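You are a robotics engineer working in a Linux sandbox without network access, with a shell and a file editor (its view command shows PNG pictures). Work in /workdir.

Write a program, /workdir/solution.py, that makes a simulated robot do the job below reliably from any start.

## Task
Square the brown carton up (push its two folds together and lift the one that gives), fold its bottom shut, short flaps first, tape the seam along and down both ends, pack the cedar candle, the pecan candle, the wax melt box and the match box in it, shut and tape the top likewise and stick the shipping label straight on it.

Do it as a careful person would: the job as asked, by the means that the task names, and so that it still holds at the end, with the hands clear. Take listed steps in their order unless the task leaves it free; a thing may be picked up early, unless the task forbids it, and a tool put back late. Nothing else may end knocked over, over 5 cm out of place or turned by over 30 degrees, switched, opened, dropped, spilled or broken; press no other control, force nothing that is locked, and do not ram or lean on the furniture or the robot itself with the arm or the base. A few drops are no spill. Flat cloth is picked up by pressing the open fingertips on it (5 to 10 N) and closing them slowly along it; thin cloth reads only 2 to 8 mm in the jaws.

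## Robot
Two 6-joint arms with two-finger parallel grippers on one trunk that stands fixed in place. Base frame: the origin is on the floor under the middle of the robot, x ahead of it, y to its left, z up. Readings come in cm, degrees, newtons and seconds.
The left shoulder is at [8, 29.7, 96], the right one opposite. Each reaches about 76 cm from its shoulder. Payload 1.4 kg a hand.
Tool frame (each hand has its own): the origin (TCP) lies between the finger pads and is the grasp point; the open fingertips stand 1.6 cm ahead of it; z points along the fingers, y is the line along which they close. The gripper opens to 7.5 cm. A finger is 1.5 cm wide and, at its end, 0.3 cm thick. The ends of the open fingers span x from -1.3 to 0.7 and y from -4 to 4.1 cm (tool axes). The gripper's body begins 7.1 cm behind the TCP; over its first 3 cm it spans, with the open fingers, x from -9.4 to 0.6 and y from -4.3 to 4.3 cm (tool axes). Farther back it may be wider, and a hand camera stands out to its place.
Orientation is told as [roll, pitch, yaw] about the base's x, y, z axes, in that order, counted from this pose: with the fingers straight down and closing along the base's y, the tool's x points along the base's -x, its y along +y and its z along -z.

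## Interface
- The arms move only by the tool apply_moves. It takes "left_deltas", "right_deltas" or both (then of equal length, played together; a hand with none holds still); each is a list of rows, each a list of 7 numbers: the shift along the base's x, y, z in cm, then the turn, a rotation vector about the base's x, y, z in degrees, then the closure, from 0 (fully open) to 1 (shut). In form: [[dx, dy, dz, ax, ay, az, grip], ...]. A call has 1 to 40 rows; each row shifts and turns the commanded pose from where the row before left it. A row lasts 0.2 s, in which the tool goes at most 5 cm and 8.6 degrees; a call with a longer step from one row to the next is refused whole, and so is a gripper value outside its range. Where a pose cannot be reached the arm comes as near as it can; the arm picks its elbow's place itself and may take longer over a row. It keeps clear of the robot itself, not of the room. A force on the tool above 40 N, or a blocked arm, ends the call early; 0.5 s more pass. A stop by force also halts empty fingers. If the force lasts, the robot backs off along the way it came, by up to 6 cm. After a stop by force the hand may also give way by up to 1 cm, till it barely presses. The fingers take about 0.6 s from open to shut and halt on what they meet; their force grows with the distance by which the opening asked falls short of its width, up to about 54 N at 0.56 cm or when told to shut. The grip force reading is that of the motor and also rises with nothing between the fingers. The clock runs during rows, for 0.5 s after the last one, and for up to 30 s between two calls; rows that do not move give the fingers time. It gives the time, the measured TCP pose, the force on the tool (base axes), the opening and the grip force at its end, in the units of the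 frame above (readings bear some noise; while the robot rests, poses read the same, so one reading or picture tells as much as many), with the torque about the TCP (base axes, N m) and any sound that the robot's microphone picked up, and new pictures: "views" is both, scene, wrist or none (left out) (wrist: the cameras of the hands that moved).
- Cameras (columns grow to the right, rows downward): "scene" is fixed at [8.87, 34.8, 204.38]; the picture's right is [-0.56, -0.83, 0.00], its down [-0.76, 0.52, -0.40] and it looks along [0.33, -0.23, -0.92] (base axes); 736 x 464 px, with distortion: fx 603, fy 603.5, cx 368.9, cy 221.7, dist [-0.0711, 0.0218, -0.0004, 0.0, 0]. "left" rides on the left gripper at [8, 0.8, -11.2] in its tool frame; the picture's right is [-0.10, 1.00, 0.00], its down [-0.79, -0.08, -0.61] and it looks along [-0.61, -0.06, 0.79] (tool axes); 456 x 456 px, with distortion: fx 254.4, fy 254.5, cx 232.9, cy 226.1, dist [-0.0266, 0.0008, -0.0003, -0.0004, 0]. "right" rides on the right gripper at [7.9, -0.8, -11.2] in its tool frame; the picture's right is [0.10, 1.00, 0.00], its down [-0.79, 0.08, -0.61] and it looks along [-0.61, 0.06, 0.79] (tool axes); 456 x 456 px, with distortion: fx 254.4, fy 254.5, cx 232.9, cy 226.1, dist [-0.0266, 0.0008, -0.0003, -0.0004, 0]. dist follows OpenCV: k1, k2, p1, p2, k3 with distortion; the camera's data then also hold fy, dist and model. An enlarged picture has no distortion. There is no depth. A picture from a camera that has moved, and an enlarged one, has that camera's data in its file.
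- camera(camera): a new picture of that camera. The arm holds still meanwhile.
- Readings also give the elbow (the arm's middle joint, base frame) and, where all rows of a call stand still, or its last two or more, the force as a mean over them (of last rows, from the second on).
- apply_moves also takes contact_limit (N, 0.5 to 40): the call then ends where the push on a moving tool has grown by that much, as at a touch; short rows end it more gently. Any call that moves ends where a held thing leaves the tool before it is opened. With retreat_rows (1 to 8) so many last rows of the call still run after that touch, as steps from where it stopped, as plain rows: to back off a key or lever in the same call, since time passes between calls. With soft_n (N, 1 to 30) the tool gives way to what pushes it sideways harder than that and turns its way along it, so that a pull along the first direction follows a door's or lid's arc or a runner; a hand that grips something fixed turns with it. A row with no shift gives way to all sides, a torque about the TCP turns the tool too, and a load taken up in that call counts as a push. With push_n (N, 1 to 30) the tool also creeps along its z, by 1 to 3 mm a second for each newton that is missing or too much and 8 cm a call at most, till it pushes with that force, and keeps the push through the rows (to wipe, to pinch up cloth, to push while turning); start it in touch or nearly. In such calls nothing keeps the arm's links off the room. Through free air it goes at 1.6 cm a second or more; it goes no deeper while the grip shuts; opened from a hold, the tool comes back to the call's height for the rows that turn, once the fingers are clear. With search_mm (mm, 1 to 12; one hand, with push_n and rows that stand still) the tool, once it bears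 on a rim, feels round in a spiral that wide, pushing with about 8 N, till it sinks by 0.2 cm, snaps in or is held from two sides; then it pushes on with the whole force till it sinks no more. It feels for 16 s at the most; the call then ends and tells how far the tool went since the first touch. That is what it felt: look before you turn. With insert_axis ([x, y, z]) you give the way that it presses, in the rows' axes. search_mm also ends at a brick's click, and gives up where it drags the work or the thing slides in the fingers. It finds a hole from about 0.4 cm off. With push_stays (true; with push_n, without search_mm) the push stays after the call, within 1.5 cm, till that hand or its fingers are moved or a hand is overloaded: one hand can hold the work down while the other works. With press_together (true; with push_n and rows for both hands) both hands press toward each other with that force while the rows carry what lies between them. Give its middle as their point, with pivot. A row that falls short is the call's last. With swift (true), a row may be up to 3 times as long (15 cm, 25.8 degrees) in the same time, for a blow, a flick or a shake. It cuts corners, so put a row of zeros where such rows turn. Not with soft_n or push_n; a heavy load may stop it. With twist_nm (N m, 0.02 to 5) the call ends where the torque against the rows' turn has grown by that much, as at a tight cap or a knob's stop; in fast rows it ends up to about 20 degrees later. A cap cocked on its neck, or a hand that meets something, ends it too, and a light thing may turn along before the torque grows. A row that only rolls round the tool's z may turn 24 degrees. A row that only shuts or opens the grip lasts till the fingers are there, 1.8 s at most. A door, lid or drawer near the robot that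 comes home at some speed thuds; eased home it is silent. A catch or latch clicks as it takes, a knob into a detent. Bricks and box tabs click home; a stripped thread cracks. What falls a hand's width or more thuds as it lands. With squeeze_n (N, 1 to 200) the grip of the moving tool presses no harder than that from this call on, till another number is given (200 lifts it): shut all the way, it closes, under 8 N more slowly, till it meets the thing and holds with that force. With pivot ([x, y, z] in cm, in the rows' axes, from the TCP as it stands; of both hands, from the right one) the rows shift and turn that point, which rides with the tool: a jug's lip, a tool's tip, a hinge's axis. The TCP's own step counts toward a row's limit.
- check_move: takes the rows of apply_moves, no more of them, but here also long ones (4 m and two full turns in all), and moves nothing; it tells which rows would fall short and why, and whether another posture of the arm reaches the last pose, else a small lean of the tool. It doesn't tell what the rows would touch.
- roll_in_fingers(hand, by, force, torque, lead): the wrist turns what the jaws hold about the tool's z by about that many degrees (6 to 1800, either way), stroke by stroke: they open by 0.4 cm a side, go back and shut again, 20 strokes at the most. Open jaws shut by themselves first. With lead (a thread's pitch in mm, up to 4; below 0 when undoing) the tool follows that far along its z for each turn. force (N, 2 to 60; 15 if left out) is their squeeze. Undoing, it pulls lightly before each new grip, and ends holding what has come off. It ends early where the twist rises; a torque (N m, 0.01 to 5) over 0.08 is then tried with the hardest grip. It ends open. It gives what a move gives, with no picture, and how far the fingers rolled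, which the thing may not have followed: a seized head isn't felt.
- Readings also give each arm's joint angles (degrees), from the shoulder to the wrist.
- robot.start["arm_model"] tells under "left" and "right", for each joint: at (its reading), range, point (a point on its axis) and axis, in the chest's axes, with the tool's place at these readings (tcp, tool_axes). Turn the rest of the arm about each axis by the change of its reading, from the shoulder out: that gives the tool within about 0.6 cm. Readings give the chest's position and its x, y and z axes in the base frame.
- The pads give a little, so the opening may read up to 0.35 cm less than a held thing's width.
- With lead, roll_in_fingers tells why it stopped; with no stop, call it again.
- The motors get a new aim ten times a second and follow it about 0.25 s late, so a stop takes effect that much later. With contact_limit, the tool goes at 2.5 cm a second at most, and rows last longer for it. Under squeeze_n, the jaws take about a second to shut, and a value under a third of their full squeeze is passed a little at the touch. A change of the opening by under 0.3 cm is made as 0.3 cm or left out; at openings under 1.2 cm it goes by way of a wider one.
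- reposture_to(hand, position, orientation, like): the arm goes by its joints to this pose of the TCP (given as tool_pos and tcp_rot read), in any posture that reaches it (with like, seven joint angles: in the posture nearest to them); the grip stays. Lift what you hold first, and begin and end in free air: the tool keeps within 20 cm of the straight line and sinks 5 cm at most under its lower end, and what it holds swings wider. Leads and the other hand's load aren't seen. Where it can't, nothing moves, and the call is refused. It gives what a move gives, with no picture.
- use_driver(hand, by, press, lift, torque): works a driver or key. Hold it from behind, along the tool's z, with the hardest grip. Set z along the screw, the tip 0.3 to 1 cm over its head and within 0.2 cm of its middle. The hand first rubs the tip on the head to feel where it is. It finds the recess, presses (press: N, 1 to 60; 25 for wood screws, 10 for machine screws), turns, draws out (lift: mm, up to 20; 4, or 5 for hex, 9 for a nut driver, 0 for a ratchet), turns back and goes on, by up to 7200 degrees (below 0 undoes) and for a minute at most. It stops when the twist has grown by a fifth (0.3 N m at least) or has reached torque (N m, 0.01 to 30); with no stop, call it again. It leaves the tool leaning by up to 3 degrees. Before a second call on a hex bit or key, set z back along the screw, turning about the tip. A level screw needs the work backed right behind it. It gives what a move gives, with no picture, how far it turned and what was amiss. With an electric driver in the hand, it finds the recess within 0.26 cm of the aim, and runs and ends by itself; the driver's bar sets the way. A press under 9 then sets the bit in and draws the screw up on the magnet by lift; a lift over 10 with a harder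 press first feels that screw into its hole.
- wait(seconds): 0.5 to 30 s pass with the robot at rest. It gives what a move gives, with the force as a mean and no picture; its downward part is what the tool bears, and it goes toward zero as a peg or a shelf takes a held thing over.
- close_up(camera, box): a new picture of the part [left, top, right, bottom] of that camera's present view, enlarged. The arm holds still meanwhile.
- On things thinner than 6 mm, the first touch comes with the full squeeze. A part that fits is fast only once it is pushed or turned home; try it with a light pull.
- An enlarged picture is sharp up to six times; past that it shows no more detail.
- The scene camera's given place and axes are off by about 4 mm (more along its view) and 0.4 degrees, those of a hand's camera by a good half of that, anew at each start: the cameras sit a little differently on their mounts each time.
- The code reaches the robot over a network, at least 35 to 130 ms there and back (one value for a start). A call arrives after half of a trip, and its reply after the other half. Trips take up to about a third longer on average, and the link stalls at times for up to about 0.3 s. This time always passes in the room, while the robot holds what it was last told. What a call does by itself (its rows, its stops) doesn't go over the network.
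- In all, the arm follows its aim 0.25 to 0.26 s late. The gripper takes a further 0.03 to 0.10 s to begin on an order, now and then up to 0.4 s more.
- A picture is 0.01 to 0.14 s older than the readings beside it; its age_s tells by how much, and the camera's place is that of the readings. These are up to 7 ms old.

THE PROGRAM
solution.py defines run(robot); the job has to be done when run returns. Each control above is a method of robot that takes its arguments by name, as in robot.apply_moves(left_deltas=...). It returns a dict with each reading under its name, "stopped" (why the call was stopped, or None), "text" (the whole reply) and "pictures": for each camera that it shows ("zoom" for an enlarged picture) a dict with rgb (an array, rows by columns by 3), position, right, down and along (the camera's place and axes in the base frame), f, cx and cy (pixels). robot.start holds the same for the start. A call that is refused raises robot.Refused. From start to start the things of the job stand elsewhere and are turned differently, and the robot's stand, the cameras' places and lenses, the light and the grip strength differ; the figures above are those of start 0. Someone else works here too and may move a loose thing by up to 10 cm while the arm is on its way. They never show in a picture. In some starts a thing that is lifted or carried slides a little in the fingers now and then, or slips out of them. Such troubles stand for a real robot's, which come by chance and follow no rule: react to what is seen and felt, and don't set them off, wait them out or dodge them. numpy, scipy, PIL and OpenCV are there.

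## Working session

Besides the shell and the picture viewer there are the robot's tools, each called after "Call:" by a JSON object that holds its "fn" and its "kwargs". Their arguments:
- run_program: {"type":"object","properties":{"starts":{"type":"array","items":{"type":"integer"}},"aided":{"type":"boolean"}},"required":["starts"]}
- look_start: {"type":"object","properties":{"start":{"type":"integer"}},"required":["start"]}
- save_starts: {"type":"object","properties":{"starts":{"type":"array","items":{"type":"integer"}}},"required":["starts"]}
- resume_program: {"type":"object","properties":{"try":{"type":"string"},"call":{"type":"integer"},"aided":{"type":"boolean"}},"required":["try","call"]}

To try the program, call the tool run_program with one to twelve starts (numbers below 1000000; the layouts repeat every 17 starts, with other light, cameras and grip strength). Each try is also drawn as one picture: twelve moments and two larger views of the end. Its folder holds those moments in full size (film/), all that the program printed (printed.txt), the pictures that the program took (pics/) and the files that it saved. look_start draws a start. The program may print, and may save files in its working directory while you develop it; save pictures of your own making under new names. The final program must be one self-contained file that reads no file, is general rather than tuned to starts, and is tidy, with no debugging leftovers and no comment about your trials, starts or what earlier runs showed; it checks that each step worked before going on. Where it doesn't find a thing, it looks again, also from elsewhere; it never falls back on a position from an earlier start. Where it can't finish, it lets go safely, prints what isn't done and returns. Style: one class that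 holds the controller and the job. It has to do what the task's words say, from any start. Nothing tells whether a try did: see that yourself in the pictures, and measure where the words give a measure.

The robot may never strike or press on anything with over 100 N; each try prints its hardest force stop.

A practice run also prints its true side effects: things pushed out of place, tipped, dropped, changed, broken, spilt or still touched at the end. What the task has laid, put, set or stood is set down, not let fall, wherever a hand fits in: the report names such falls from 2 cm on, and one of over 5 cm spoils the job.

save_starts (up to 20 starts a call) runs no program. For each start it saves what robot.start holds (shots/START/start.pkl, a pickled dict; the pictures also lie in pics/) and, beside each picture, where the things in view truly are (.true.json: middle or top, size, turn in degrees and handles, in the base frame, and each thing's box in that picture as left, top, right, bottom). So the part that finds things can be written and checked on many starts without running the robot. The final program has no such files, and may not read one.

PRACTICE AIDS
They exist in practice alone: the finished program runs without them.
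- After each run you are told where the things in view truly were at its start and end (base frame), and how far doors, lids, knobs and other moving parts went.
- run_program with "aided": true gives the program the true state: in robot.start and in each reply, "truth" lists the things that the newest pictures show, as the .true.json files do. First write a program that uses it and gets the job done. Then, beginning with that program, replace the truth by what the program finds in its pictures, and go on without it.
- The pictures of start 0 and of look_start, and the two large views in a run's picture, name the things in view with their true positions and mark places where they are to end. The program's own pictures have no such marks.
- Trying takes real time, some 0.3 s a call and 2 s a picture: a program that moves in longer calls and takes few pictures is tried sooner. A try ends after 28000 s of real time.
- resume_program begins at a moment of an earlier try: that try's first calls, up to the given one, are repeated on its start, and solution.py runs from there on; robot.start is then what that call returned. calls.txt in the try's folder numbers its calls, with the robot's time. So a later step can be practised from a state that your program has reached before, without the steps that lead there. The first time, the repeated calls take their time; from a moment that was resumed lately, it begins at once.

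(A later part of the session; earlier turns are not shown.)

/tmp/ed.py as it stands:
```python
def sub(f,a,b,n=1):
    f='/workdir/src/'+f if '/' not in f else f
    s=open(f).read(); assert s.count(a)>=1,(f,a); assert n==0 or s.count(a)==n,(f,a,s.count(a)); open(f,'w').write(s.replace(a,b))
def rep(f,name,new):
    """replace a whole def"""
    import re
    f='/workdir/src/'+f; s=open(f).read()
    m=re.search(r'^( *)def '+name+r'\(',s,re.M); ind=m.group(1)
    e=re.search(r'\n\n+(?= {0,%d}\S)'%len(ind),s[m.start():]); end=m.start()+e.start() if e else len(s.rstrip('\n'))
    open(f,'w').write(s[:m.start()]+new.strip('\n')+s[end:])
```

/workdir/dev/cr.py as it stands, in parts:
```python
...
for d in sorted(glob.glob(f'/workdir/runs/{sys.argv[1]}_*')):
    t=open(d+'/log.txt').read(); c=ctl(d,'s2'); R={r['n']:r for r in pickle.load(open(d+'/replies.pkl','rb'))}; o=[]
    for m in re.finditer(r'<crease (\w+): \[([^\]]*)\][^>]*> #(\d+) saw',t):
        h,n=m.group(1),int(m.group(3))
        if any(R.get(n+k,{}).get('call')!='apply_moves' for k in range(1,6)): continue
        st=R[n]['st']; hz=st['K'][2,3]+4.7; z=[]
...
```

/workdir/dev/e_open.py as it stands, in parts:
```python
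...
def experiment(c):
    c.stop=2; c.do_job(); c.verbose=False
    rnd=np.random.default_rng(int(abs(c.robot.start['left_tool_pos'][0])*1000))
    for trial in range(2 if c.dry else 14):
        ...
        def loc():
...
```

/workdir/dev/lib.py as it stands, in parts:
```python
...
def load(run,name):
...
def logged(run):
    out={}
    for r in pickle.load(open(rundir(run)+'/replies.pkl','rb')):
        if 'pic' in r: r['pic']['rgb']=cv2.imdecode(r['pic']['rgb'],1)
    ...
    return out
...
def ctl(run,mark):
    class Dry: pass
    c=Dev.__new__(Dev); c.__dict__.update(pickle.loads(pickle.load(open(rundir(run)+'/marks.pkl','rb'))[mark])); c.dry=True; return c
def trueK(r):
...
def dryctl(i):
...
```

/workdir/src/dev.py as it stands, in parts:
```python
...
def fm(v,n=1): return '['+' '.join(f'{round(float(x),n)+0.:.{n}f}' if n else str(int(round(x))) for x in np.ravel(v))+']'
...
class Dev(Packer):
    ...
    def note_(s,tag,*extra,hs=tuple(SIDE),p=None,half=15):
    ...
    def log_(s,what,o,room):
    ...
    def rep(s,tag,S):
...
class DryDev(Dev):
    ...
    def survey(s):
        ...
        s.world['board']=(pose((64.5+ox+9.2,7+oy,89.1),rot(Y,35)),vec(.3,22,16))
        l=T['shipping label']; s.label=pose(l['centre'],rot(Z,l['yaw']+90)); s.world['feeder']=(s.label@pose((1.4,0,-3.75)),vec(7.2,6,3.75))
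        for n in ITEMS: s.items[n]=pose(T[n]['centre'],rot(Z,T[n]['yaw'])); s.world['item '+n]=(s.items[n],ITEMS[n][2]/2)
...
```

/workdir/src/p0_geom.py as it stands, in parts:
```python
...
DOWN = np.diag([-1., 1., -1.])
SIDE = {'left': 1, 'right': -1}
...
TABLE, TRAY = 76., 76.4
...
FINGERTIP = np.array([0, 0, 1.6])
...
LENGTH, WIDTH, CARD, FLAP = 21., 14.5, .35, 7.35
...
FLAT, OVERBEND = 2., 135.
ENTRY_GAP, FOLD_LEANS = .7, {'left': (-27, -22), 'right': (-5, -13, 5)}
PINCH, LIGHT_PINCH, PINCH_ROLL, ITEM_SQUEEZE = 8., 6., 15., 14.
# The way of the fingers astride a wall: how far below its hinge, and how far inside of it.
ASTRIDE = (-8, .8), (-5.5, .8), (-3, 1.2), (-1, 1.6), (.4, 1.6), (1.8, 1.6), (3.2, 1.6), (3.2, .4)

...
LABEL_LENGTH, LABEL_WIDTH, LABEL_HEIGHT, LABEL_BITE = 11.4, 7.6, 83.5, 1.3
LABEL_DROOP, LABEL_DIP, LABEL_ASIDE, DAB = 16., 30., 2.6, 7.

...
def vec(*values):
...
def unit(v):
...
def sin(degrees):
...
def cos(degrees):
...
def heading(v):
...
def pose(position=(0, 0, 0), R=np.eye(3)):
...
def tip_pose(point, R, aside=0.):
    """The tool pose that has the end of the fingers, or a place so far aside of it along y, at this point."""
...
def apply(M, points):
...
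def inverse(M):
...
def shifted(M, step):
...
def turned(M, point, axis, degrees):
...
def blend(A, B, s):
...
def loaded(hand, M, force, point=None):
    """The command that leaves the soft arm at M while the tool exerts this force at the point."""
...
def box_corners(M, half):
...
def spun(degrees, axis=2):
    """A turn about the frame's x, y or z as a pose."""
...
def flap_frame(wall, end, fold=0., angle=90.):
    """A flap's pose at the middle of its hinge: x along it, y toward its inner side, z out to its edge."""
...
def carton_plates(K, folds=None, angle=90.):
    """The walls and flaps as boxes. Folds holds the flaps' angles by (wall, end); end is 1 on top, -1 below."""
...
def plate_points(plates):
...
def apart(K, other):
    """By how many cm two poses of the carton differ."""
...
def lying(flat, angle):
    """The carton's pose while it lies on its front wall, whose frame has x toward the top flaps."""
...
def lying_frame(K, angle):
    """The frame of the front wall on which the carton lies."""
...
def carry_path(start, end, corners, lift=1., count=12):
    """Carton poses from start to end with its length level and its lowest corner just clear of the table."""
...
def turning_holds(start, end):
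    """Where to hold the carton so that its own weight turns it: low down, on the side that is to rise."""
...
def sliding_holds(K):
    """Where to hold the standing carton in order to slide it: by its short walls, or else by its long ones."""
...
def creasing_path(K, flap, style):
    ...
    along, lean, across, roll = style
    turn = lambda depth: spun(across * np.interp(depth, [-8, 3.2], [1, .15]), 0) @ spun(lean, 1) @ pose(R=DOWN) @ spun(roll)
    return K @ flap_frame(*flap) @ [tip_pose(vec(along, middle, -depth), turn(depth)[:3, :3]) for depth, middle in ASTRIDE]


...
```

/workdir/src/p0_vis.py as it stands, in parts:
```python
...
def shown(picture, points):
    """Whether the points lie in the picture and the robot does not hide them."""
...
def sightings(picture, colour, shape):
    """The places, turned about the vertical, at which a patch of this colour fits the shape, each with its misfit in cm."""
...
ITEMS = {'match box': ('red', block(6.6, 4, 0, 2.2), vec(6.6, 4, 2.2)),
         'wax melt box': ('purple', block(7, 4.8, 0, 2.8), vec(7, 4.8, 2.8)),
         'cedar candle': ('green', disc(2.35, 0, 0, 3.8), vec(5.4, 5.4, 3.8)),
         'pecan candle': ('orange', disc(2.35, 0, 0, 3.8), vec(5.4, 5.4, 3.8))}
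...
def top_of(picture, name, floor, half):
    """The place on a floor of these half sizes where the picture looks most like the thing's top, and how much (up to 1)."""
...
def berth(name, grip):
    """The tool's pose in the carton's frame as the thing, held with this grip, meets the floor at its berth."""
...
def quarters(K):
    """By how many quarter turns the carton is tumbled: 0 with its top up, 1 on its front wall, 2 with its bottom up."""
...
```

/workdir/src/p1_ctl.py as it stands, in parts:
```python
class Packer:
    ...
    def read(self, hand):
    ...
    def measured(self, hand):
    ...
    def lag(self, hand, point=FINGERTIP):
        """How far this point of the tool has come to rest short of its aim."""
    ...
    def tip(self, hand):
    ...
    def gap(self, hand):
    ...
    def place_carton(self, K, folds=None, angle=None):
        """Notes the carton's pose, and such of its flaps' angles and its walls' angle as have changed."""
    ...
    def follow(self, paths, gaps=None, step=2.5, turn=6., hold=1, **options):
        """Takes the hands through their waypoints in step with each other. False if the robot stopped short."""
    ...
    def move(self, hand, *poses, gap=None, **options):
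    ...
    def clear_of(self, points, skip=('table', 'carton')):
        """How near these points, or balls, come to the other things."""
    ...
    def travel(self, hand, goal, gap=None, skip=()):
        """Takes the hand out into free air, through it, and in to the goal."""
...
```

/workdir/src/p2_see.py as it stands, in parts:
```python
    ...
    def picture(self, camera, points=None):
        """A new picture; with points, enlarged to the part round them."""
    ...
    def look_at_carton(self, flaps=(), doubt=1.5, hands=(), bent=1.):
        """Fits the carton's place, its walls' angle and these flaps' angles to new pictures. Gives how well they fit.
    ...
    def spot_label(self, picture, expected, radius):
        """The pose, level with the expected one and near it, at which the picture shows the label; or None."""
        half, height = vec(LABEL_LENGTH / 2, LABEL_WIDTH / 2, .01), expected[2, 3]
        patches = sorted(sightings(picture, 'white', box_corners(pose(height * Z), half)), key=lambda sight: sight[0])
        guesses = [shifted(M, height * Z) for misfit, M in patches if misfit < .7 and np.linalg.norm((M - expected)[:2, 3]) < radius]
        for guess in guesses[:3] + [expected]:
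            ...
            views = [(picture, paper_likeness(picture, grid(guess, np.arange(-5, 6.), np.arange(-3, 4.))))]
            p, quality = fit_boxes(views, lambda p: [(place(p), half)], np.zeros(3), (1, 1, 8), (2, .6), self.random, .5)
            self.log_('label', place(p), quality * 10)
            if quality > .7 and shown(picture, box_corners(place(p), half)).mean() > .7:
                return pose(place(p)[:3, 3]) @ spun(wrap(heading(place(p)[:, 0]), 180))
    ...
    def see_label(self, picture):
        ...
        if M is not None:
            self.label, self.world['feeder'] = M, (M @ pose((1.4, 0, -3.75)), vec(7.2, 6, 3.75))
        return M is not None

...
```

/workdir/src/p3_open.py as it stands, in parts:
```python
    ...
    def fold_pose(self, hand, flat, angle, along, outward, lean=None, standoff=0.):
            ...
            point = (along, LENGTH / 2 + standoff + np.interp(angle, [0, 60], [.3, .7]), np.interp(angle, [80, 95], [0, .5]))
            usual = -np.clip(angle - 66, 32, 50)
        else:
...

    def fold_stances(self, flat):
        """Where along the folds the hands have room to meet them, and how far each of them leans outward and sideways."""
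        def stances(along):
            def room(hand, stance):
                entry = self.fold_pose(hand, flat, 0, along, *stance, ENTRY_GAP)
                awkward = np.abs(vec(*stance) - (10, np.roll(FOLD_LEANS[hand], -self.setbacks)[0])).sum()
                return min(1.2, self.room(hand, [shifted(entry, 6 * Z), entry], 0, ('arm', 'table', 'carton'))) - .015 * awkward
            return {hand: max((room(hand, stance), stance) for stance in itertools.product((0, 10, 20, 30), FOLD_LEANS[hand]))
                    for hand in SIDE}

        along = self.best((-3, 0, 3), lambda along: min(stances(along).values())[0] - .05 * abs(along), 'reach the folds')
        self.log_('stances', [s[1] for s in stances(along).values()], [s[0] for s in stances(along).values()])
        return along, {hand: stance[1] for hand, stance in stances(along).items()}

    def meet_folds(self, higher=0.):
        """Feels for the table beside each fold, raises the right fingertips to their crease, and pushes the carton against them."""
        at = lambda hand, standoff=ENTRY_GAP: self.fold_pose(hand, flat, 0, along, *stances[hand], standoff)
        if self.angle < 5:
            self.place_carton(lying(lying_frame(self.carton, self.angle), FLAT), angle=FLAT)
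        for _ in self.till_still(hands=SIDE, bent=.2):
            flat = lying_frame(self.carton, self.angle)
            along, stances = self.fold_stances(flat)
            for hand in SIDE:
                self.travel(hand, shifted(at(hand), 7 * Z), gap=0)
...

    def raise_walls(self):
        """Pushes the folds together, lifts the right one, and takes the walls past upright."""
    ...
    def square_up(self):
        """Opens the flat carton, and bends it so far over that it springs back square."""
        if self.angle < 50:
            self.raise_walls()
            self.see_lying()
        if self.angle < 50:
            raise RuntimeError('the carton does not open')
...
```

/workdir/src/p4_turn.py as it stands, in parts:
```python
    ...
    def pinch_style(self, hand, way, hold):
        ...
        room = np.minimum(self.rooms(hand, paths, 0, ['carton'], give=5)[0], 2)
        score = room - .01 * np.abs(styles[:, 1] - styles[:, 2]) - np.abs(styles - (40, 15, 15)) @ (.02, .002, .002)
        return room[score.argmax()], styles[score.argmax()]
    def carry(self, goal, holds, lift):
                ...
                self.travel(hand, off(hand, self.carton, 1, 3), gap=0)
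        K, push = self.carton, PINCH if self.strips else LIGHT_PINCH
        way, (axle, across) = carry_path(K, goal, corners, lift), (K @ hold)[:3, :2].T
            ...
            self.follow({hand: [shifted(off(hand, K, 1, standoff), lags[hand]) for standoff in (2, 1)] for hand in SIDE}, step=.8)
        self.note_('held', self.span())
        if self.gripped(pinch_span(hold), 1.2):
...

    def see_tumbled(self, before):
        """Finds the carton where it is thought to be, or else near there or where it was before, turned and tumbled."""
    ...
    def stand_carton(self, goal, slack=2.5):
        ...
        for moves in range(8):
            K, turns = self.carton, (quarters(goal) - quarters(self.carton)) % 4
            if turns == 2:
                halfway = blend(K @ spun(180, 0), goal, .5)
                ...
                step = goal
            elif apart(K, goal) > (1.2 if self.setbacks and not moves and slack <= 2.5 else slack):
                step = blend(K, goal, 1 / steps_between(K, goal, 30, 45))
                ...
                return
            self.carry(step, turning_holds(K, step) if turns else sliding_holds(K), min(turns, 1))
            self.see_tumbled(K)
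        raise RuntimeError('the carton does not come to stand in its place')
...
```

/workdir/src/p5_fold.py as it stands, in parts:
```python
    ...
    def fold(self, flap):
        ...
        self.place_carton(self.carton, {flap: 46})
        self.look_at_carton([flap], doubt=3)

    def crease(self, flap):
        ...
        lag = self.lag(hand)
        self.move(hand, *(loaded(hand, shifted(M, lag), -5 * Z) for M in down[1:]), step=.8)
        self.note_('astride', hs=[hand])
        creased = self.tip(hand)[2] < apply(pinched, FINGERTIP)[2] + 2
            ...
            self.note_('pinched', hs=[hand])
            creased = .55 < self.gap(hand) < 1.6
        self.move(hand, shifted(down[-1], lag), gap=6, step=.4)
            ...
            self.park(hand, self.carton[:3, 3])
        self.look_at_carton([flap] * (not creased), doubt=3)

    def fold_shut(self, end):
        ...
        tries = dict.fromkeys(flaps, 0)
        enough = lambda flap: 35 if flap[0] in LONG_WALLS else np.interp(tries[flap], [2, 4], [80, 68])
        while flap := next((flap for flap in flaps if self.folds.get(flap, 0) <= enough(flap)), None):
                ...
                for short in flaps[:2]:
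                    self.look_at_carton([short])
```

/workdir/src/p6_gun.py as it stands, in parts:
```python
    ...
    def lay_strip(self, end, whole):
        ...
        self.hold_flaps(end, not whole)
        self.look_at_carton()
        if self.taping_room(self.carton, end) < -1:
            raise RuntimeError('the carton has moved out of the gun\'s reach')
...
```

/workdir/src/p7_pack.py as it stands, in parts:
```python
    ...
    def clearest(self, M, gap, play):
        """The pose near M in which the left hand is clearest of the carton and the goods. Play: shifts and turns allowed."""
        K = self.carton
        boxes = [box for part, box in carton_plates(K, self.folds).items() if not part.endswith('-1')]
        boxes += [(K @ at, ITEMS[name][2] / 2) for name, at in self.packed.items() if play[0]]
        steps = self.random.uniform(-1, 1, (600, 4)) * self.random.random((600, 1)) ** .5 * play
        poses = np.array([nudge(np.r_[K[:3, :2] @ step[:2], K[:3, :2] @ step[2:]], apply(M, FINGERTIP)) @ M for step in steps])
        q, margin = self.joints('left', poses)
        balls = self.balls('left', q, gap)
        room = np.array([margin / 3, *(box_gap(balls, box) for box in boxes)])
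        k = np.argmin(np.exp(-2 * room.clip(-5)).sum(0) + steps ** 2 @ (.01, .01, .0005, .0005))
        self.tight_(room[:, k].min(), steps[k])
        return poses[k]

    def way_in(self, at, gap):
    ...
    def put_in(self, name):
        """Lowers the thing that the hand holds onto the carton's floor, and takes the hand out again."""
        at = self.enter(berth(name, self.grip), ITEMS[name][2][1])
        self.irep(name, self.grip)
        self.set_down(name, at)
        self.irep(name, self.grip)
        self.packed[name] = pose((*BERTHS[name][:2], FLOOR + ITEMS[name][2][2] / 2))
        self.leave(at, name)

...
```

```bash
cd /workdir && python3 - <<'E'
exec(open('dev/ed.py').read())
sub('p2_see.py',"""            self.label, self.world['feeder'] = M, (M @ pose((1.4, 0, -3.75)), vec(7.2, 6, 3.75))
""","""            self.label = M
            self.world['feeder'], self.world['feeder label'] = (M @ pose((2.55, 0, -3.8)), vec(5.75, 5.8, 3.7)), (M, LABEL_HALF)
""")
sub('p2_see.py',"""        half, height = vec(LABEL_LENGTH / 2, LABEL_WIDTH / 2, .01), expected[2, 3]
        patches = sorted(sightings(picture, 'white', box_corners(pose(height * Z), half)), key=lambda sight: sight[0])
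        guesses = [shifted(M, height * Z) for""","""        level = expected[2, 3] * Z
        patches = sorted(sightings(picture, 'white', box_corners(pose(level), LABEL_HALF)), key=lambda sight: sight[0])
        guesses = [shifted(M, level) for""")
sub('p2_see.py',"[(place(p), half)]","[(place(p), LABEL_HALF)]")
sub('p2_see.py',"box_corners(place(p), half)","box_corners(place(p), LABEL_HALF)")
sub('p0_geom.py',"LABEL_DROOP, LABEL_DIP,","LABEL_HALF = np.array([LABEL_LENGTH / 2, LABEL_WIDTH / 2, .01])\nLABEL_DROOP, LABEL_DIP,")
sub('dev.py',"s.world['feeder']=(s.label@pose((1.4,0,-3.75)),vec(7.2,6,3.75))","s.world['feeder'], s.world['feeder label'] = (s.label @ pose((2.55, 0, -3.8)), vec(5.75, 5.8, 3.7)), (s.label, LABEL_HALF)")
sub('p0_geom.py',"'right': (-5, -13, 5)}","'right': (10, 4, -4, -13)}")
sub('p3_open.py',"usual = -np.clip(angle - 66, 32, 50)","usual = -np.clip(angle - 66, 34, 50)")
rep('p3_open.py','fold_stances','''
    def fold_stances(self, flat):
        """How much room the hands have to meet the folds, where along them, and how far each leans outward and sideways."""
        def room(hand, along, stance):
            entry = self.fold_pose(hand, flat, 0, along, *stance, ENTRY_GAP)
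            awkward = np.abs(vec(along, *stance) - (0, 10, FOLD_LEANS[hand][0])) @ (.03, .015, .03)
            return min(.6, self.room(hand, [shifted(entry, 6 * Z), entry], 0, ('arm', 'table', 'carton'))) - awkward

        def best(along):
            found = {hand: max((room(hand, along, stance), stance) for stance in itertools.product((0, 10, 20, 30), FOLD_LEANS[hand]))
                     for hand in SIDE}
            return min(found.values())[0], along, {hand: stance for hand, (_, stance) in found.items()}
        return max(map(best, (-3, 0, 3)))

    def roomy_place(self, flat):
        """Where the flat carton, slid a little, leaves the hands the most room at its folds."""
        def room(frame):
            K = lying(frame, FLAT)
            clear = self.clear_of(plate_points(carton_plates(K, angle=FLAT)))
            return min(self.fold_stances(frame)[0], clear, K[0, 3] - self.edge - 8) - .02 * apart(frame, flat)
        frames = [shifted(turned(flat, self.carton[:3, 3], Z, yaw), (x, y, 0)) for x in (-5, -2, 1) for y in (-1, 1, 3, 5) for yaw in (-8, 0, 8)]
        return self.best(frames, room, 'reach the folds')
''')
rep('p3_open.py','meet_folds','''
    def meet_folds(self, higher):
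        """Feels for the table beside each fold, raises the right fingertips, and pushes the carton against them.

        Higher: how far above the crease they are to meet it. Fingers that have to lean over the fold meet it low down.
        """
        at = lambda hand, standoff=ENTRY_GAP: self.fold_pose(hand, flat, 0, along, *stances[hand], standoff)
        if self.angle < 5:
            self.place_carton(lying(lying_frame(self.carton, self.angle), FLAT), angle=FLAT)
        for _ in self.till_still(hands=SIDE, bent=.2):
            flat = lying_frame(self.carton, self.angle)
            room, along, stances = self.fold_stances(flat)
            self.log_('stances', [along, *stances['left'], *stances['right']], room)
            if room < -2:
                raise RuntimeError('no room to reach the folds')
            for hand in SIDE:
                self.travel(hand, shifted(at(hand), 7 * Z), gap=0)
        flat = lying_frame(self.carton, self.angle)
        across, lean = flat[:3, 1], stances['right'][1]
        self.follow({hand: [shifted(at(hand), 3 * Z)] for hand in SIDE}, step=1.5)
        places = {hand: shifted(at(hand), self.lag(hand) * (1, 1, 0)) for hand in SIDE}
        self.follow({hand: [shifted(M, 3 * Z), shifted(M, -1.2 * Z)] for hand, M in places.items()}, step=.45, hold=2)
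        floor = {hand: np.clip(self.tip(hand)[2] - TABLE, -1.2, 1.2) for hand in SIDE}
        height = WIDTH * sin(self.angle) + (CARD + higher - .6 * sin(max(lean, 0)) if lean > -8 else -.2)
        self.move('right', shifted(places['right'], (floor['right'] + .3) * Z), step=.5)
        for _ in range(8):
            missing = TABLE + floor['right'] + height - self.tip('right')[2]
            if abs(missing) < .08:
                break
            self.move('right', shifted(self.aim['right'], .7 * missing * Z), step=.3)
        self.log_('raised', missing * 100, list(floor.values()))
        shift = (self.tip('right') - apply(at('right', 0), FINGERTIP)) @ across - WIDTH * (1 - cos(self.angle))
        flat = shifted(flat, shift * across)
        stand = shifted(at('left', 0), floor['left'] * Z)
        self.move('left', loaded('left', stand, -2 * across - 2 * Z), loaded('left', stand, -7 * across - 3 * Z), step=.5, hold=2)
        self.log_('met', [100 * (self.tip(h)[2] - TABLE - floor[h]) for h in SIDE], self.span())
        return flat, along, floor, stances
''')
rep('p3_open.py','raise_walls','''
    def raise_walls(self, higher):
        """Pushes the folds together, lifts the right one, and takes the walls past upright.

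        Where the fold does not give, or the hand is too cramped to try it, slides the carton to where there is more room.
        """
        flat, along, floor, stances = self.meet_folds(higher)
        goal = self.opening_place(flat)

        def pushing(angle, push, slid=0., lift=0., drag=0., leant=1., rock=0.):
            frame = blend(flat, goal, slid)
            outward = {'left': np.interp(slid, [0, 1], [stances['left'][0], 22]),
                       'right': np.interp(angle, [15, 75], [stances['right'][0], 30])}
            left, right = (shifted(blend(self.fold_pose(hand, frame, angle, along, *stances[hand]),
                                         self.fold_pose(hand, frame, angle, along, outward[hand]), leant), floor[hand] * Z) for hand in SIDE)
            right = shifted(turned(right, apply(right, FINGERTIP), frame[:3, 0], rock), lift * Z)
            force = push * unit(apply(left, FINGERTIP) - apply(right, FINGERTIP))
            extra = drag * unit(goal[:3, 3] - flat[:3, 3]) - np.interp(angle, [75, 90], [1 if drag else 6, 0]) * Z
            return loaded('left', left, extra - force * (1, 1, 0)), loaded('right', right, force)

        def run(*states, step=1., hold=1):
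            return self.follow(dict(zip(SIDE, zip(*states))), step=step, turn=3, hold=hold)

        def opens():
            run(pushing(FLAT, 7, lift=.6, leant=0), pushing(FLAT, 7, lift=3, leant=.3), pushing(FLAT, 8, lift=4), step=.6)
            for push, lift, rocks in ((15, 4, [0]), (20, 3, [0]), (24, 3, [0, -12, 6])):
                pushes = [pushing(FLAT, push, lift=lift, rock=rock) for rock in rocks]
                if not (self.gripped(35.5, 1.6) and run(*pushes, step=.6, hold=2) and self.gripped(34.5, 2.5)):
                    break
                run(pushing(30, 14), pushing(45, 10), step=.7)
                self.log_('45', push, [self.span(), self.tip('right')[2] - TABLE])
                if self.gripped(32, 2.1) and self.tip('right')[2] > TABLE + 7:
                    return True
            return False

        if (self.gripped(LENGTH + WIDTH + .3, 1.2) and (stances['right'][1] > -8 or self.setbacks) and opens()
                and run(pushing(60, 7.5), pushing(75, 6), pushing(95, 5)) and self.gripped(24.5, 3)
                and run(pushing(95, 5, .05, drag=2), pushing(95, 5, 1, drag=2)) and self.gripped(24, 3.5)):
            run(pushing(110, 5, 1), pushing(124, 5, 1), hold=3)
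            self.note_(124, self.span())
            run(pushing(110, 2, 1), pushing(95, 1, 1), pushing(80, 0, 1), step=1.5)
            self.place_carton(lying(goal, 80), angle=80)
        elif self.gripped(35.5, 1.4):
            goal = self.roomy_place(flat)
            run(*(pushing(FLAT, push, slid, .5, drag, 0) for push, slid, drag in ((6, 0, 0), (6, .05, 2), (6, 1, 2), (3, 1, 1))))
            self.place_carton(lying(goal, self.angle))
        else:
            self.follow({hand: [self.measured(hand)] for hand in SIDE}, step=1)
        aside = flat[:3, 1] * (.7 if self.span() > 28 else 3.5)
        self.follow({hand: [shifted(self.measured(hand) if self.span() > 28 else self.aim[hand], SIDE[hand] * aside * far + rise * Z)
                            for far, rise in ((1, .7), (1.6, 7))] for hand in SIDE})
''')
sub('p3_open.py',"""        if self.angle < 50:
            self.raise_walls()
            self.see_lying()
""","""        for higher in (.08, .08, .2, -.05):
            if self.angle < 50:
                self.raise_walls(higher)
                self.see_lying()
""")
E
cat > dev/o2.py <<'E'
exec(open('dev/lib.py').read())
for i in range(17):
    c=dryctl(i); flat=lying_frame(c.carton,FLAT); r,a,s=c.fold_stances(flat); t=time.time()
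    g=c.roomy_place(flat); r2,a2,s2=c.fold_stances(g)
    print(i,f'{r:.1f}',a,*s.values(),'->',fm(lying(g,FLAT)[:2,3]-c.carton[:2,3],0),f'{heading(g[:,0])-heading(flat[:,0]):.0f} {r2:.1f}',a2,*s2.values(),f'{time.time()-t:.0f}s')
E
python3 dev/o2.py
```

```text
0 0.4 -3 (20, -27) (10, 10) -> [-5 -1] -8 0.6 0 (10, -27) (10, 10) 3s
1 0.4 -3 (10, -22) (10, 10) -> [-2 -1] 0 0.4 0 (10, -27) (10, 4) 3s
2 -0.0 0 (10, -22) (30, 10) -> [-5 1] 0 0.5 -3 (10, -27) (10, 10) 3s
3 0.4 0 (10, -27) (20, 10) -> [-2 1] -8 0.6 0 (10, -27) (10, 10) 3s
4 0.3 0 (10, -27) (30, 10) -> [-2 -1] -8 0.5 -3 (10, -27) (10, 10) 3s
5 0.6 0 (10, -27) (10, 10) -> [-2 1] 0 0.6 0 (10, -27) (10, 10) 3s
6 0.4 -3 (10, -27) (20, 10) -> [-2 1] 0 0.4 0 (10, -27) (20, 10) 3s
7 0.6 0 (10, -27) (10, 10) -> [-2 1] -8 0.6 0 (10, -27) (10, 10) 3s
8 0.1 3 (10, -27) (10, -4) -> [1 1] 0 0.3 3 (10, -27) (10, 4) 3s
9 0.3 3 (10, -27) (10, 4) -> [1 -1] 8 0.4 0 (10, -27) (20, 10) 3s
10 -0.2 0 (10, -27) (10, -13) -> [-5 3] -8 0.5 -3 (10, -27) (10, 10) 3s
11 -0.5 -3 (10, -27) (30, -13) -> [1 1] 8 0.5 3 (10, -27) (10, 10) 3s
12 -0.1 0 (10, -27) (10, -13) -> [-5 3] -8 0.6 0 (10, -27) (10, 10) 3s
13 0.3 -3 (10, -27) (10, 4) -> [1 3] 0 0.6 0 (10, -27) (10, 10) 3s
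14 -0.1 3 (10, -22) (10, -4) -> [1 -1] 0 0.3 3 (10, -27) (0, 10) 3s
15 0.3 3 (10, -27) (10, 4) -> [-2 1] -8 0.4 0 (10, -27) (10, 4) 3s
16 0.4 -3 (20, -27) (10, 10) -> [-5 -1] -8 0.6 0 (10, -27) (10, 10) 3s
```

```bash
cd /workdir && cat > dev/sk.py <<'E'
exec(open('dev/lib.py').read())
import re
for d in sorted(glob.glob('runs/07[89]*')+glob.glob('runs/08[01]*')+glob.glob('runs/08[3-9]*'))[int(sys.argv[1]):]:
    try: M=pickle.load(open(d+'/marks.pkl','rb')); c=ctl(d,'s3')
    except Exception: continue
    L=pickle.load(open(d+'/replies.pkl','rb')); txt=open(d+'/log.txt').read(); txt=txt[txt.index('@s3'):]
    st=re.search(r'<pinch: (\[[^\]]*\])',txt).group(1)
    L=[r for r in L if r['n']>c.n]; rows=[]; a0=None
    for r in L:
        if 'pic' in r and r.get('truth'):
            K,a=trueK(r)
            if rows: break
            if K is not None: K0,a0=K,a
        if 'left_tool_pos' in r and r['call']=='apply_moves':
            c.reply=r
            if c.span()<23: rows.append({h:c.measured(h) for h in SIDE})
    if len(rows)<6: print(d,len(rows)); continue
    def sk(P,K):
        out=[]
        for h in SIDE:
            pts=apply(P[h],[(x,y,1.6) for x in(-.7,.7) for y in(-.27,.27)]); k=(SIDE[h]*pts@K[:3,0]).argmin(); out.append((pts[k],k))
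        return f"{(apply(P['left'],FINGERTIP)-apply(P['right'],FINGERTIP))@K[:3,1]:5.2f} {(out[0][0]-out[1][0])@K[:3,1]:5.2f} {out[0][1]}{out[1][1]}"
    print(d[5:8],d[14:].ljust(3),st.ljust(24),len(rows)-6,sk(rows[-6],K0),'|',sk(rows[-1],K) if K is not None else '',f'{a0:.0f}->{a:.0f}')
E
python3 dev/sk.py 0
```

```text
runs/078_start0 2
runs/078_start1 2Traceback (most recent call last):
  File "/workdir/dev/sk.py", line 6, in <module>
    L=pickle.load(open(d+'/replies.pkl','rb')); txt=open(d+'/log.txt').read(); txt=txt[txt.index('@s3'):]
                  ~~~~^^^^^^^^^^^^^^^^^^^^^^^
FileNotFoundError: [Errno 2] No such file or directory: 'runs/078_start2/replies.pkl'
```

```bash
cd /workdir && sed -i "s/try: M=pickle.load(open(d+'\/marks.pkl','rb'));/try: open(d+'\/replies.pkl');/; s/if c.span()<23: rows/if c.span()<23 and abs(c.tip('left')[2]-c.tip('right')[2])<3 and c.gap('left')<1 and a0: rows/; s/if rows: break/if len(rows)>5: break/" dev/sk.py && python3 dev/sk.py 0
```

```text
078 0   [32 60 60 40 60 -30]     5 -1.11 -2.29 21 |  1.22  2.10 03 63->80
078 1   [32 60 60 40 15 -30]     0  0.03 -0.50 23 |  0.32  1.05 03 87->89
080 102 [32 30 60 40 45 15]      5 -0.34 -0.25 23 |  1.10  1.18 23 88->86
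080 105 [32 60 60 32 30 30]      5  0.14  0.28 23 |  1.37  1.53 23 90->87
080 106 [32 60 60 32 60 30]      5 -0.49 -0.45 23 | -0.05  0.58 23 92->92
080 107 [32 30 60 40 30 30]      5  0.26  0.40 23 |  1.02  1.19 23 92->88
080 108 [32 60 60 32 45 45]      5 -0.16 -0.07 23 |  0.47  0.57 23 92->90
080 110 [32 15 45 32 0 0]        5 -0.38 -0.55 23 |  0.51  0.30 23 72->76
080 112 [32 60 60 32 75 75]      0  0.17  0.28 23 | -0.84 -0.94 23 88->90
080 114 [32 60 60 32 15 15]      0 -0.12 -0.60 23 | -4.51 -4.20 23 88->92
080 116 [32 15 45 40 15 15]      0  0.47  0.41 23 | 14.12 14.70 12 88->66
080 118 [32 60 60 40 45 15]      5 -0.10  0.04 23 |  0.19  0.33 23 90->90
081 120 [40 60 60 40 15 15]      2  0.16 -0.35 23 |  0.18  0.30 23 88->85
081 121 [32 30 60 40 30 30]      1  0.53  0.47 23 | -2.68 -2.95 23 88->76
081 126 [32 30 60 32 15 15]      2 -0.00 -0.18 23 |  0.07  0.24 23 88->89
081 127 [32 15 45 32 15 15]      0  0.11  0.11 23 |  0.31  0.37 23 91->87
081 128 [32 15 45 32 15 15]      1  0.13  0.13 23 | -0.26 -0.18 23 90->88
081 129 [32 60 60 32 75 75]      4 -0.29 -0.18 23 |  0.23  0.11 23 88->82
081 132 [32 60 60 32 30 30]      0  0.08 -0.23 23 | -0.54 -0.37 23 91->91
081 133 [32 15 45 40 15 15]      1 -0.00 -0.07 23 |  0.94  0.98 23 88->83
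081 134 [32 60 60 32 15 15]      0 -21.90 -21.44 21 | -21.74 -22.14 30 96->96
```

```bash
cd /workdir && cat dev/cr.py; python3 dev/cr.py 081 | cut -c1-260; python3 dev/cr.py 080 | cut -c1-260
```

```text
exec(open('/workdir/dev/lib.py').read())
import re
for d in sorted(glob.glob(f'/workdir/runs/{sys.argv[1]}_*')):
    t=open(d+'/log.txt').read(); c=ctl(d,'s2'); R={r['n']:r for r in pickle.load(open(d+'/replies.pkl','rb'))}; o=[]
    for m in re.finditer(r'<crease (\w+): \[([^\]]*)\][^>]*> #(\d+) saw',t):
        h,n=m.group(1),int(m.group(3))
        if any(R.get(n+k,{}).get('call')!='apply_moves' for k in range(1,6)): continue
        st=R[n]['st']; hz=st['K'][2,3]+4.7; z=[]
        for k in (2,3,4): c.reply=R[n+k]; z.append(hz-c.tip(h)[2])
        nx=next(R[k] for k in range(n+5,n+12) if 'st' in R[k]); K0,K1=trueK(R[n])[0],trueK(nx)[0]
        o.append(f"{h[0]}{m.group(2).split()[2]} d{fm(z)[1:-1]} g{R[n+3][h+'_finger_gap']:.1f} m{apart(K0,K1) if K0 is not None and K1 is not None else -1:.1f} |")
    print(d[-3:],*o)
120 l-45 d3.8 4.0 4.1 g1.0 m0.4 | r12 d3.5 4.4 3.4 g1.0 m1.9 | l-35 d3.9 4.2 4.2 g1.8 m0.7 | r0 d3.6 4.8 3.5 g1.0 m0.3 |
121
126 l-35 d5.1 5.3 4.9 g1.9 m0.9 | r12 d3.5 4.4 3.3 g1.9 m1.2 | r12 d3.6 4.6 3.3 g1.2 m2.0 | l-35 d4.5 4.9 4.7 g2.0 m0.8 | r0 d3.6 4.8 3.4 g1.5 m0.5 |
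127 l-25 d2.3 2.9 3.2 g0.7 m0.3 | r12 d3.6 4.4 3.6 g1.6 m1.7 | l-25 d2.6 3.1 3.2 g1.5 m0.3 | r0 d3.5 4.5 3.4 g1.0 m0.2 |
128 r-35 d3.9 4.4 4.5 g0.9 m1.1 | r12 d3.6 4.3 3.6 g1.1 m1.3 | l-25 d3.2 3.6 3.4 g1.7 m0.5 | r0 d3.5 4.3 3.3 g3.8 m0.8 | r0 d3.7 4.3 3.3 g3.8 m0.9 | r0 d3.7 4.3 3.3 g3.9 m0.9 | r0 d3.6 4.3 3.3 g3.8 m0.9 | r0 d3.6 4.2 3.3 g3.7 m0.8 | r0 d3.7 4.3 3.4 g3.8 m0.9 |
129 l-35 d4.6 5.5 5.0 g2.1 m44.4 |
130
132 l-35 d4.0 4.5 4.2 g1.0 m0.5 | r12 d3.5 4.7 3.7 g1.6 m1.4 | l-25 d4.0 4.4 4.3 g1.8 m0.5 | r0 d3.6 4.8 3.5 g1.6 m0.5 | r0 d4.1 5.0 3.5 g1.9 m0.3 | r0 d3.8 4.9 3.4 g1.4 m0.3 |
133 l-35 d3.0 3.5 3.6 g0.9 m0.3 | r12 d3.6 4.5 3.8 g1.3 m1.9 | l-35 d4.1 4.7 4.9 g1.9 m0.5 | l-35 d4.6 4.6 4.3 g1.9 m0.4 | l-35 d4.3 4.8 4.5 g1.9 m0.7 | l-25 d4.4 4.5 3.9 g1.8 m0.2 | l-35 d4.4 4.7 4.5 g1.9 m0.5 | r0 d3.6 4.7 3.4 g0.9 m0.2 |
134 l-45 d4.6 4.9 4.8 g1.6 m0.5 | r12 d3.6 4.7 3.6 g0.9 m1.8 | l-25 d3.9 4.4 4.8 g1.9 m0.7 | l-25 d4.9 4.8 4.3 g1.9 m0.2 | r0 d3.7 4.8 3.5 g0.9 m0.2 |
102 r12 d3.5 4.5 3.4 g1.5 m1.3 | r0 d3.5 4.8 3.3 g1.9 m0.4 |
105 l-35 d3.6 3.9 3.9 g0.9 m0.5 | r12 d3.6 4.7 3.5 g0.9 m1.1 |
106 l-35 d3.1 4.1 3.8 g1.6 m0.8 | r12 d3.7 4.9 3.7 g1.2 m2.1 | l-25 d3.6 4.0 3.8 g2.1 m0.5 | r0 d3.7 5.0 3.6 g1.0 m0.4 |
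107 l-35 d4.6 5.0 5.0 g1.1 m0.6 | r12 d3.3 4.3 3.3 g0.8 m1.2 | l-25 d4.0 4.5 4.4 g1.8 m0.7 |
108 l-35 d3.8 4.1 4.0 g1.4 m0.3 | r12 d3.5 4.6 3.6 g1.1 m2.1 | r0 d3.5 4.7 3.5 g0.9 m0.1 |
110 l-45 d3.9 4.1 4.0 g1.7 m0.7 | r12 d3.7 4.3 3.6 g2.0 m1.3 | r12 d3.8 4.6 3.6 g1.9 m1.8 | r12 d3.8 4.6 3.6 g1.7 m1.8 | r12 d3.8 4.6 3.5 g1.9 m2.0 | r12 d3.8 4.7 3.7 g1.9 m2.0 | r12 d3.8 4.5 3.7 g1.5 m2.1 |
112 l-35 d4.4 4.7 4.4 g1.6 m0.8 | r12 d3.2 4.7 3.3 g1.6 m1.5 |
114 l-35 d3.6 4.5 4.6 g1.0 m0.9 | r12 d3.6 4.6 3.4 g1.9 m1.2 | r0 d3.6 4.8 3.5 g0.9 m0.2 |
116
118 r12 d3.6 4.8 3.7 g1.2 m1.8 | r0 d3.6 4.8 3.4 g1.5 m0.2 |
```

```bash
cd /workdir && python3 - <<'E'
import re,glob
for d in sorted(glob.glob('runs/081*')):
    t=open(d+'/log.txt').read(); o=d[-3:]
    for n in ('mat','wax','ced','pec'):
        f=re.findall(n+r'\??\[([^\]]*)\]-?\d+=\[([-.\d]+ [-.\d]+)',t)
        if f: o+=f' | {n} {f[0][0]} ={f[0][1]} >{f[-1][1]}'
    print(o)
E
```

```text
120 | mat 4.9 0.2 =4.7 0.3 >5.3 2.7 | wax -2.9 0.2 =-2.7 0.3 >-2.8 4.8 | ced 2.0 -3.0 =2.2 -3.0 >2.1 -4.6 | pec -2.5 -1.4 =-2.5 -1.4 >-2.5 -1.4
121
126 | mat 4.5 0.6 =4.5 0.6 >5.1 2.6 | wax -2.9 0.2 =-2.8 0.3 >-3.0 4.8 | ced 2.1 -2.6 =1.7 -2.8 >2.0 -4.5 | pec -2.2 -1.1 =-2.5 -1.1 >-2.5 -1.1
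127 | mat 5.1 0.4 =4.7 0.3 >5.6 3.0 | wax -2.5 -0.2 =-2.2 0.1 >-2.3 4.8 | ced 2.1 -2.2 =1.9 -2.4 >2.3 -4.6 | pec -2.2 -1.8 =-2.3 -1.4 >-2.3 -1.4
128 | mat 4.9 0.1 =4.4 0.0 >5.2 2.8 | wax -2.8 0.1 =-2.5 -0.1 >-2.0 4.9 | ced 1.1 -2.8 =1.1 -2.8 >0.8 -4.5 | pec -3.8 -1.2 =-3.6 -1.2 >-3.6 -1.2
129
130
132 | mat 4.9 0.1 =4.7 0.2 >5.3 2.4 | wax -2.6 0.2 =-2.6 0.3 >-2.6 4.8 | ced 2.1 -3.0 =2.1 -3.0 >2.2 -4.5 | pec -2.2 -1.5 =-2.4 -1.5 >-2.4 -1.5
133 | mat 5.0 0.5 =4.9 0.3 >5.7 2.4 | wax -2.5 0.2 =-2.5 0.3 >-2.2 4.8 | ced 1.9 -2.6 =2.1 -2.8 >2.1 -4.6 | pec -2.0 -1.4 =-2.4 -1.2 >-2.4 -1.2
134 | mat 5.0 0.1 =4.8 0.0 >6.0 2.9 | wax -2.6 -0.2 =-2.6 -0.3 >-2.7 4.8 | ced 1.6 -2.4 =1.6 -2.5 >2.1 -4.5 | pec -2.4 -1.5 =-2.5 -1.5 >-2.5 -1.5
```

```bash
cd /workdir && python3 - <<'E'
exec(open('dev/ed.py').read())
# flip
sub('p0_geom.py',"PINCH, LIGHT_PINCH, PINCH_ROLL, ITEM_SQUEEZE = 8., 6., 15., 14.","PINCH, PINCH_ROLL, SQUEEZE = 8., 15., 14.")
sub('p7_pack.py',"ITEM_SQUEEZE","SQUEEZE")
sub('p4_turn.py',"room - .01 * np.abs(styles[:, 1] - styles[:, 2])","room - .022 * np.abs(styles[:, 1] - styles[:, 2])")
s=open('src/p4_turn.py').read()
a=s.index("        K, push = self.carton, PINCH"); b=s.index("        self.note_('held'")
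s=s[:a]+'''        K = self.carton
        way, axle = carry_path(K, goal, corners, lift), (K @ hold)[:3, 0]
        lags = dict.fromkeys(SIDE, np.zeros(3))
        for standoff, share in (1.4, 1), (.7, .7):
            self.follow({hand: [shifted(off(hand, K, 1, standoff), lags[hand])] for hand in SIDE}, step=.8)
            offs = {hand: apply(off(hand, K, 1, 0), FINGERTIP) - self.tip(hand) for hand in SIDE}
            lags = {hand: lags[hand] + share * (offs[hand] - axle * (offs[hand] @ axle)) for hand in SIDE}
        paths = {hand: [loaded(hand, shifted(M, lags[hand]), -SIDE[hand] * PINCH * (at @ hold)[:3, 0])
                        for at, M in zip(way, self.pinch_path(hand, way, hold, style[hand]))] for hand in SIDE}
        self.follow({hand: [shifted(off(hand, K, 1, -.4), lags[hand]), paths[hand][0]] for hand in SIDE}, step=.8, hold=2)
        self.log_('skew', [], 10 * (self.tip('left') - self.tip('right')) @ (K @ hold)[:3, 1])
'''+s[b:]
s=s.replace('''    def see_tumbled(self, before):''','''    def draw_square(self, goal):
        """Takes the standing carton by its two upright short flaps, draws it square, and slides it to the goal."""
        def astride(hand, style, K, angle, depth):
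            turn = spun(style[0], 1) @ pose(R=DOWN) @ spun(style[1])
            return K @ flap_frame(hand, round(K[2, 2]), 0, angle) @ tip_pose((FLAP - depth) * Z, turn[:3, :3])

        def path(hand, style):
            stages = (self.carton, self.angle, -2.5), (self.carton, self.angle, 3), (goal, 90, 3), (goal, 90, -2.5)
            return [astride(hand, style, *stage) for stage in stages]

        styles, chosen = list(itertools.product(range(-45, 46, 15), (0, 180))), {}
        for _ in self.till_still(bent=3):
            for hand in SIDE:
                room = lambda style: min(2.5, self.room(hand, path(hand, style), 5, ('arm', 'carton ' + hand))) - .015 * abs(style[0])
                chosen[hand] = self.best(styles, room, 'draw the carton square')
                self.travel(hand, path(hand, chosen[hand])[0], gap=5)
        _, down, there, up = ({hand: [path(hand, chosen[hand])[k]] for hand in SIDE} for k in range(4))
        self.follow(down, step=1)
        self.follow({}, dict.fromkeys(SIDE, 0), hold=6, squeeze_n=SQUEEZE)
        self.note_('gripped')
        self.follow(there, step=.8, turn=2, hold=2)
        self.note_('drawn')
        self.follow({}, dict.fromkeys(SIDE, 4), hold=3)
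        self.follow(up, step=1.2)
        self.place_carton(goal, angle=90)

    def see_tumbled(self, before):''')
s=s.replace('''            K, turns = self.carton, (quarters(goal) - quarters(self.carton)) % 4
''','''            if quarters(self.carton) == 1 and not self.folds and abs(self.angle - 90) > 12:
                self.square_up()
            K, turns = self.carton, (quarters(goal) - quarters(self.carton)) % 4
            askew = not turns and not self.folds and abs(self.angle - 90) > 5 + moves
''')
s=s.replace("            elif apart(K, goal) > (1.2","            elif askew or apart(K, goal) > (1.2")
s=s.replace('''            self.carry(step, turning_holds(K, step) if turns else sliding_holds(K), min(turns, 1))
''','''            if turns or self.folds:
                self.carry(step, turning_holds(K, step) if turns else sliding_holds(K), min(turns, 1))
            else:
                self.draw_square(step)
''')
open('src/p4_turn.py','w').write(s)
# crease
sub('p0_geom.py',"(1.8, 1.6), (3.2, 1.6), (3.2, .4)","(1.8, 1.6), (3, 1.6), (3, .4)")
sub('p0_geom.py',"np.interp(depth, [-8, 3.2], [1, .15])","np.interp(depth, [-8, 3], [1, .15])")
sub('p5_fold.py',"""        self.move(hand, *(loaded(hand, shifted(M, lag), -5 * Z) for M in down[1:]), step=.8)
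""","""        for part in down[1:-1], down[-1:]:
            self.move(hand, *(loaded(hand, shifted(M, lag), -5 * Z) for M in part), step=.8)
            # Fingers that sink past the flap's edge would catch behind it.
            lag[2] += np.clip(apply(part[-1], FINGERTIP)[2] - self.tip(hand)[2] - .3, 0, 1.5)
""")
sub('p5_fold.py',".55 < self.gap(hand) < 1.6",".55 < self.gap(hand) < 2.2")
sub('p5_fold.py',"self.look_at_carton([flap] * (not creased), doubt=3)","self.carton_moved(flaps=[flap] * (not creased), doubt=3)")
sub('p5_fold.py',"self.look_at_carton([flap], doubt=3)","self.carton_moved(flaps=[flap], doubt=3)")
sub('p5_fold.py',"self.look_at_carton([short])","self.carton_moved(flaps=[short])")
sub('p5_fold.py',"[2, 4], [80, 68]","[2, 4], [80, 52]")
sub('p6_gun.py',"""        self.look_at_carton()
        if self.taping_room""","""        self.look_at_carton()
        if self.taping_room""")
# items
sub('p7_pack.py',"""        at = self.enter(berth(name, self.grip), ITEMS[name][2][1])
""","""        _, width, height = ITEMS[name][2]
        self.travel('left', self.way_in(self.carton @ berth(name, self.grip), width)[0])
        slid, score = top_of(self.picture('left'), name, self.measured('left') @ inverse(self.grip) @ pose(-height / 2 * Z), (7, 6))
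        self.log_('slid', slid, score * 10)
        if score > .4 and (np.abs(slid[:2, 3]) < (2, .8)).all():
            self.grip = shifted(self.grip, -slid[0, 3] * X)
        at = self.enter(berth(name, self.grip), width)
""")
sub('p7_pack.py',"FLOOR + ITEMS[name][2][2] / 2))\n        self.leave","FLOOR + height / 2))\n        self.leave")
E
grep -n "look_at_carton" src/p*.py
cat > dev/au.py <<'E'
exec(open('dev/lib.py').read())
import collections
A=collections.defaultdict(list)
for d in sorted(glob.glob('runs/08[01]*')):
    for n,r in logged(d).items():
        if 'pic' not in r or r['st']['cam']!='left' or not r.get('truth'): continue
        if n<33: continue
        T={t['name']:t for t in r['truth']}; p=r['pic']
        for name,(col,shape,size) in ITEMS.items():
            t=T.get(name)
            if not t or r['st']['K'] is None or np.linalg.norm(t['centre'][:2]-r['st']['K'][:2,3])<14: continue
            c=vec(*t['centre']); M=r['st']['M']['left']; loc=apply(inverse(M),c)
            if not shown(p,box_corners(pose(c),size*.6)).all() or (n>70 and np.linalg.norm(loc[:2])>3): continue
            f=[m for m,F in sightings(p,col,shape+TRAY*Z) if np.linalg.norm(F[:2,3]-c[:2])<2.5]
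            A[name,n>70].append((min(f,default=.99),d[-3:],n))
for k,v in A.items(): v.sort(); print(k,len(v),f'med {v[len(v)//2][0]:.2f}',[(round(float(a),2),b,c) for a,b,c in v[-4:]])
E
python3 dev/au.py; grep -ah -o "<gun: [^>]*>" runs/08[01]*/log.txt | awk '{print $NF}' | sort -n | head -8 | tr '\n' ' '; grep -ah -o "saw q[0-9.-]*" runs/08[01]*/log.txt | sort | uniq -c | head -22 | awk '{printf "%s:%s ",$3,$1}'
```

```text
src/p2_see.py:42:    def look_at_carton(self, flaps=(), doubt=1.5, hands=(), bent=1.):
src/p2_see.py:81:        if self.look_at_carton(**options) < GOOD_FIT:
src/p2_see.py:83:            if self.look_at_carton(**{**options, 'doubt': 12}) < POOR_FIT:
src/p2_see.py:104:                if self.look_at_carton(hands=[camera] * (camera in SIDE), bent=.2) > GOOD_FIT:
src/p3_open.py:151:            found.append((self.look_at_carton(doubt=12 if found else 4, bent=8), self.carton, self.angle))
src/p3_open.py:195:            self.look_at_carton(doubt=3, bent=6)
src/p4_turn.py:91:        if self.look_at_carton(doubt=4, bent=4) > GOOD_FIT:
src/p4_turn.py:99:            found.append((self.look_at_carton(doubt=10, bent=8) - .05 * ways_up.index(way_up), self.carton, self.angle))
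src/p6_gun.py:173:        self.look_at_carton()
('cedar candle', False) 24 med 0.02 [(0.03, '114', 38), (0.03, '107', 44), (0.03, '120', 38), (0.03, '102', 38)]
('match box', False) 31 med 0.05 [(0.08, '132', 59), (0.09, '118', 38), (0.1, '120', 38), (0.26, '129', 45)]
('wax melt box', False) 31 med 0.07 [(0.36, '121', 45), (0.56, '118', 44), (0.57, '105', 44), (0.59, '102', 44)]
('pecan candle', False) 32 med 0.02 [(0.04, '132', 59), (0.04, '121', 38), (0.1, '118', 38), (0.13, '134', 38)]
('match box', True) 16 med 0.03 [(0.04, '132', 342), (0.04, '110', 496), (0.04, '133', 321), (0.05, '114', 356)]
('cedar candle', True) 16 med 0.02 [(0.02, '134', 422), (0.02, '102', 473), (0.02, '105', 506), (0.02, '107', 555)]
('pecan candle', True) 14 med 0.02 [(0.02, '132', 476), (0.02, '133', 436), (0.02, '134', 464), (0.03, '118', 502)]
('wax melt box', True) 14 med 0.04 [(0.04, '107', 405), (0.05, '118', 299), (0.05, '105', 351), (0.05, '134', 384)]
6.9> 7.1> 7.3> 7.4> 7.4> 7.4> 7.6> 7.7> q0.04:1 q0.08:1 q0.09:2 q0.10:1 q0.12:1 q0.15:7 q0.16:4 q0.17:5 q0.18:4 q0.19:4 q0.20:3 q0.21:3 q0.22:3 q0.23:8 q0.24:3 q0.25:1 q0.26:3 q0.27:3 q0.28:1 q0.29:1 q0.31:11 q0.32:4 
```

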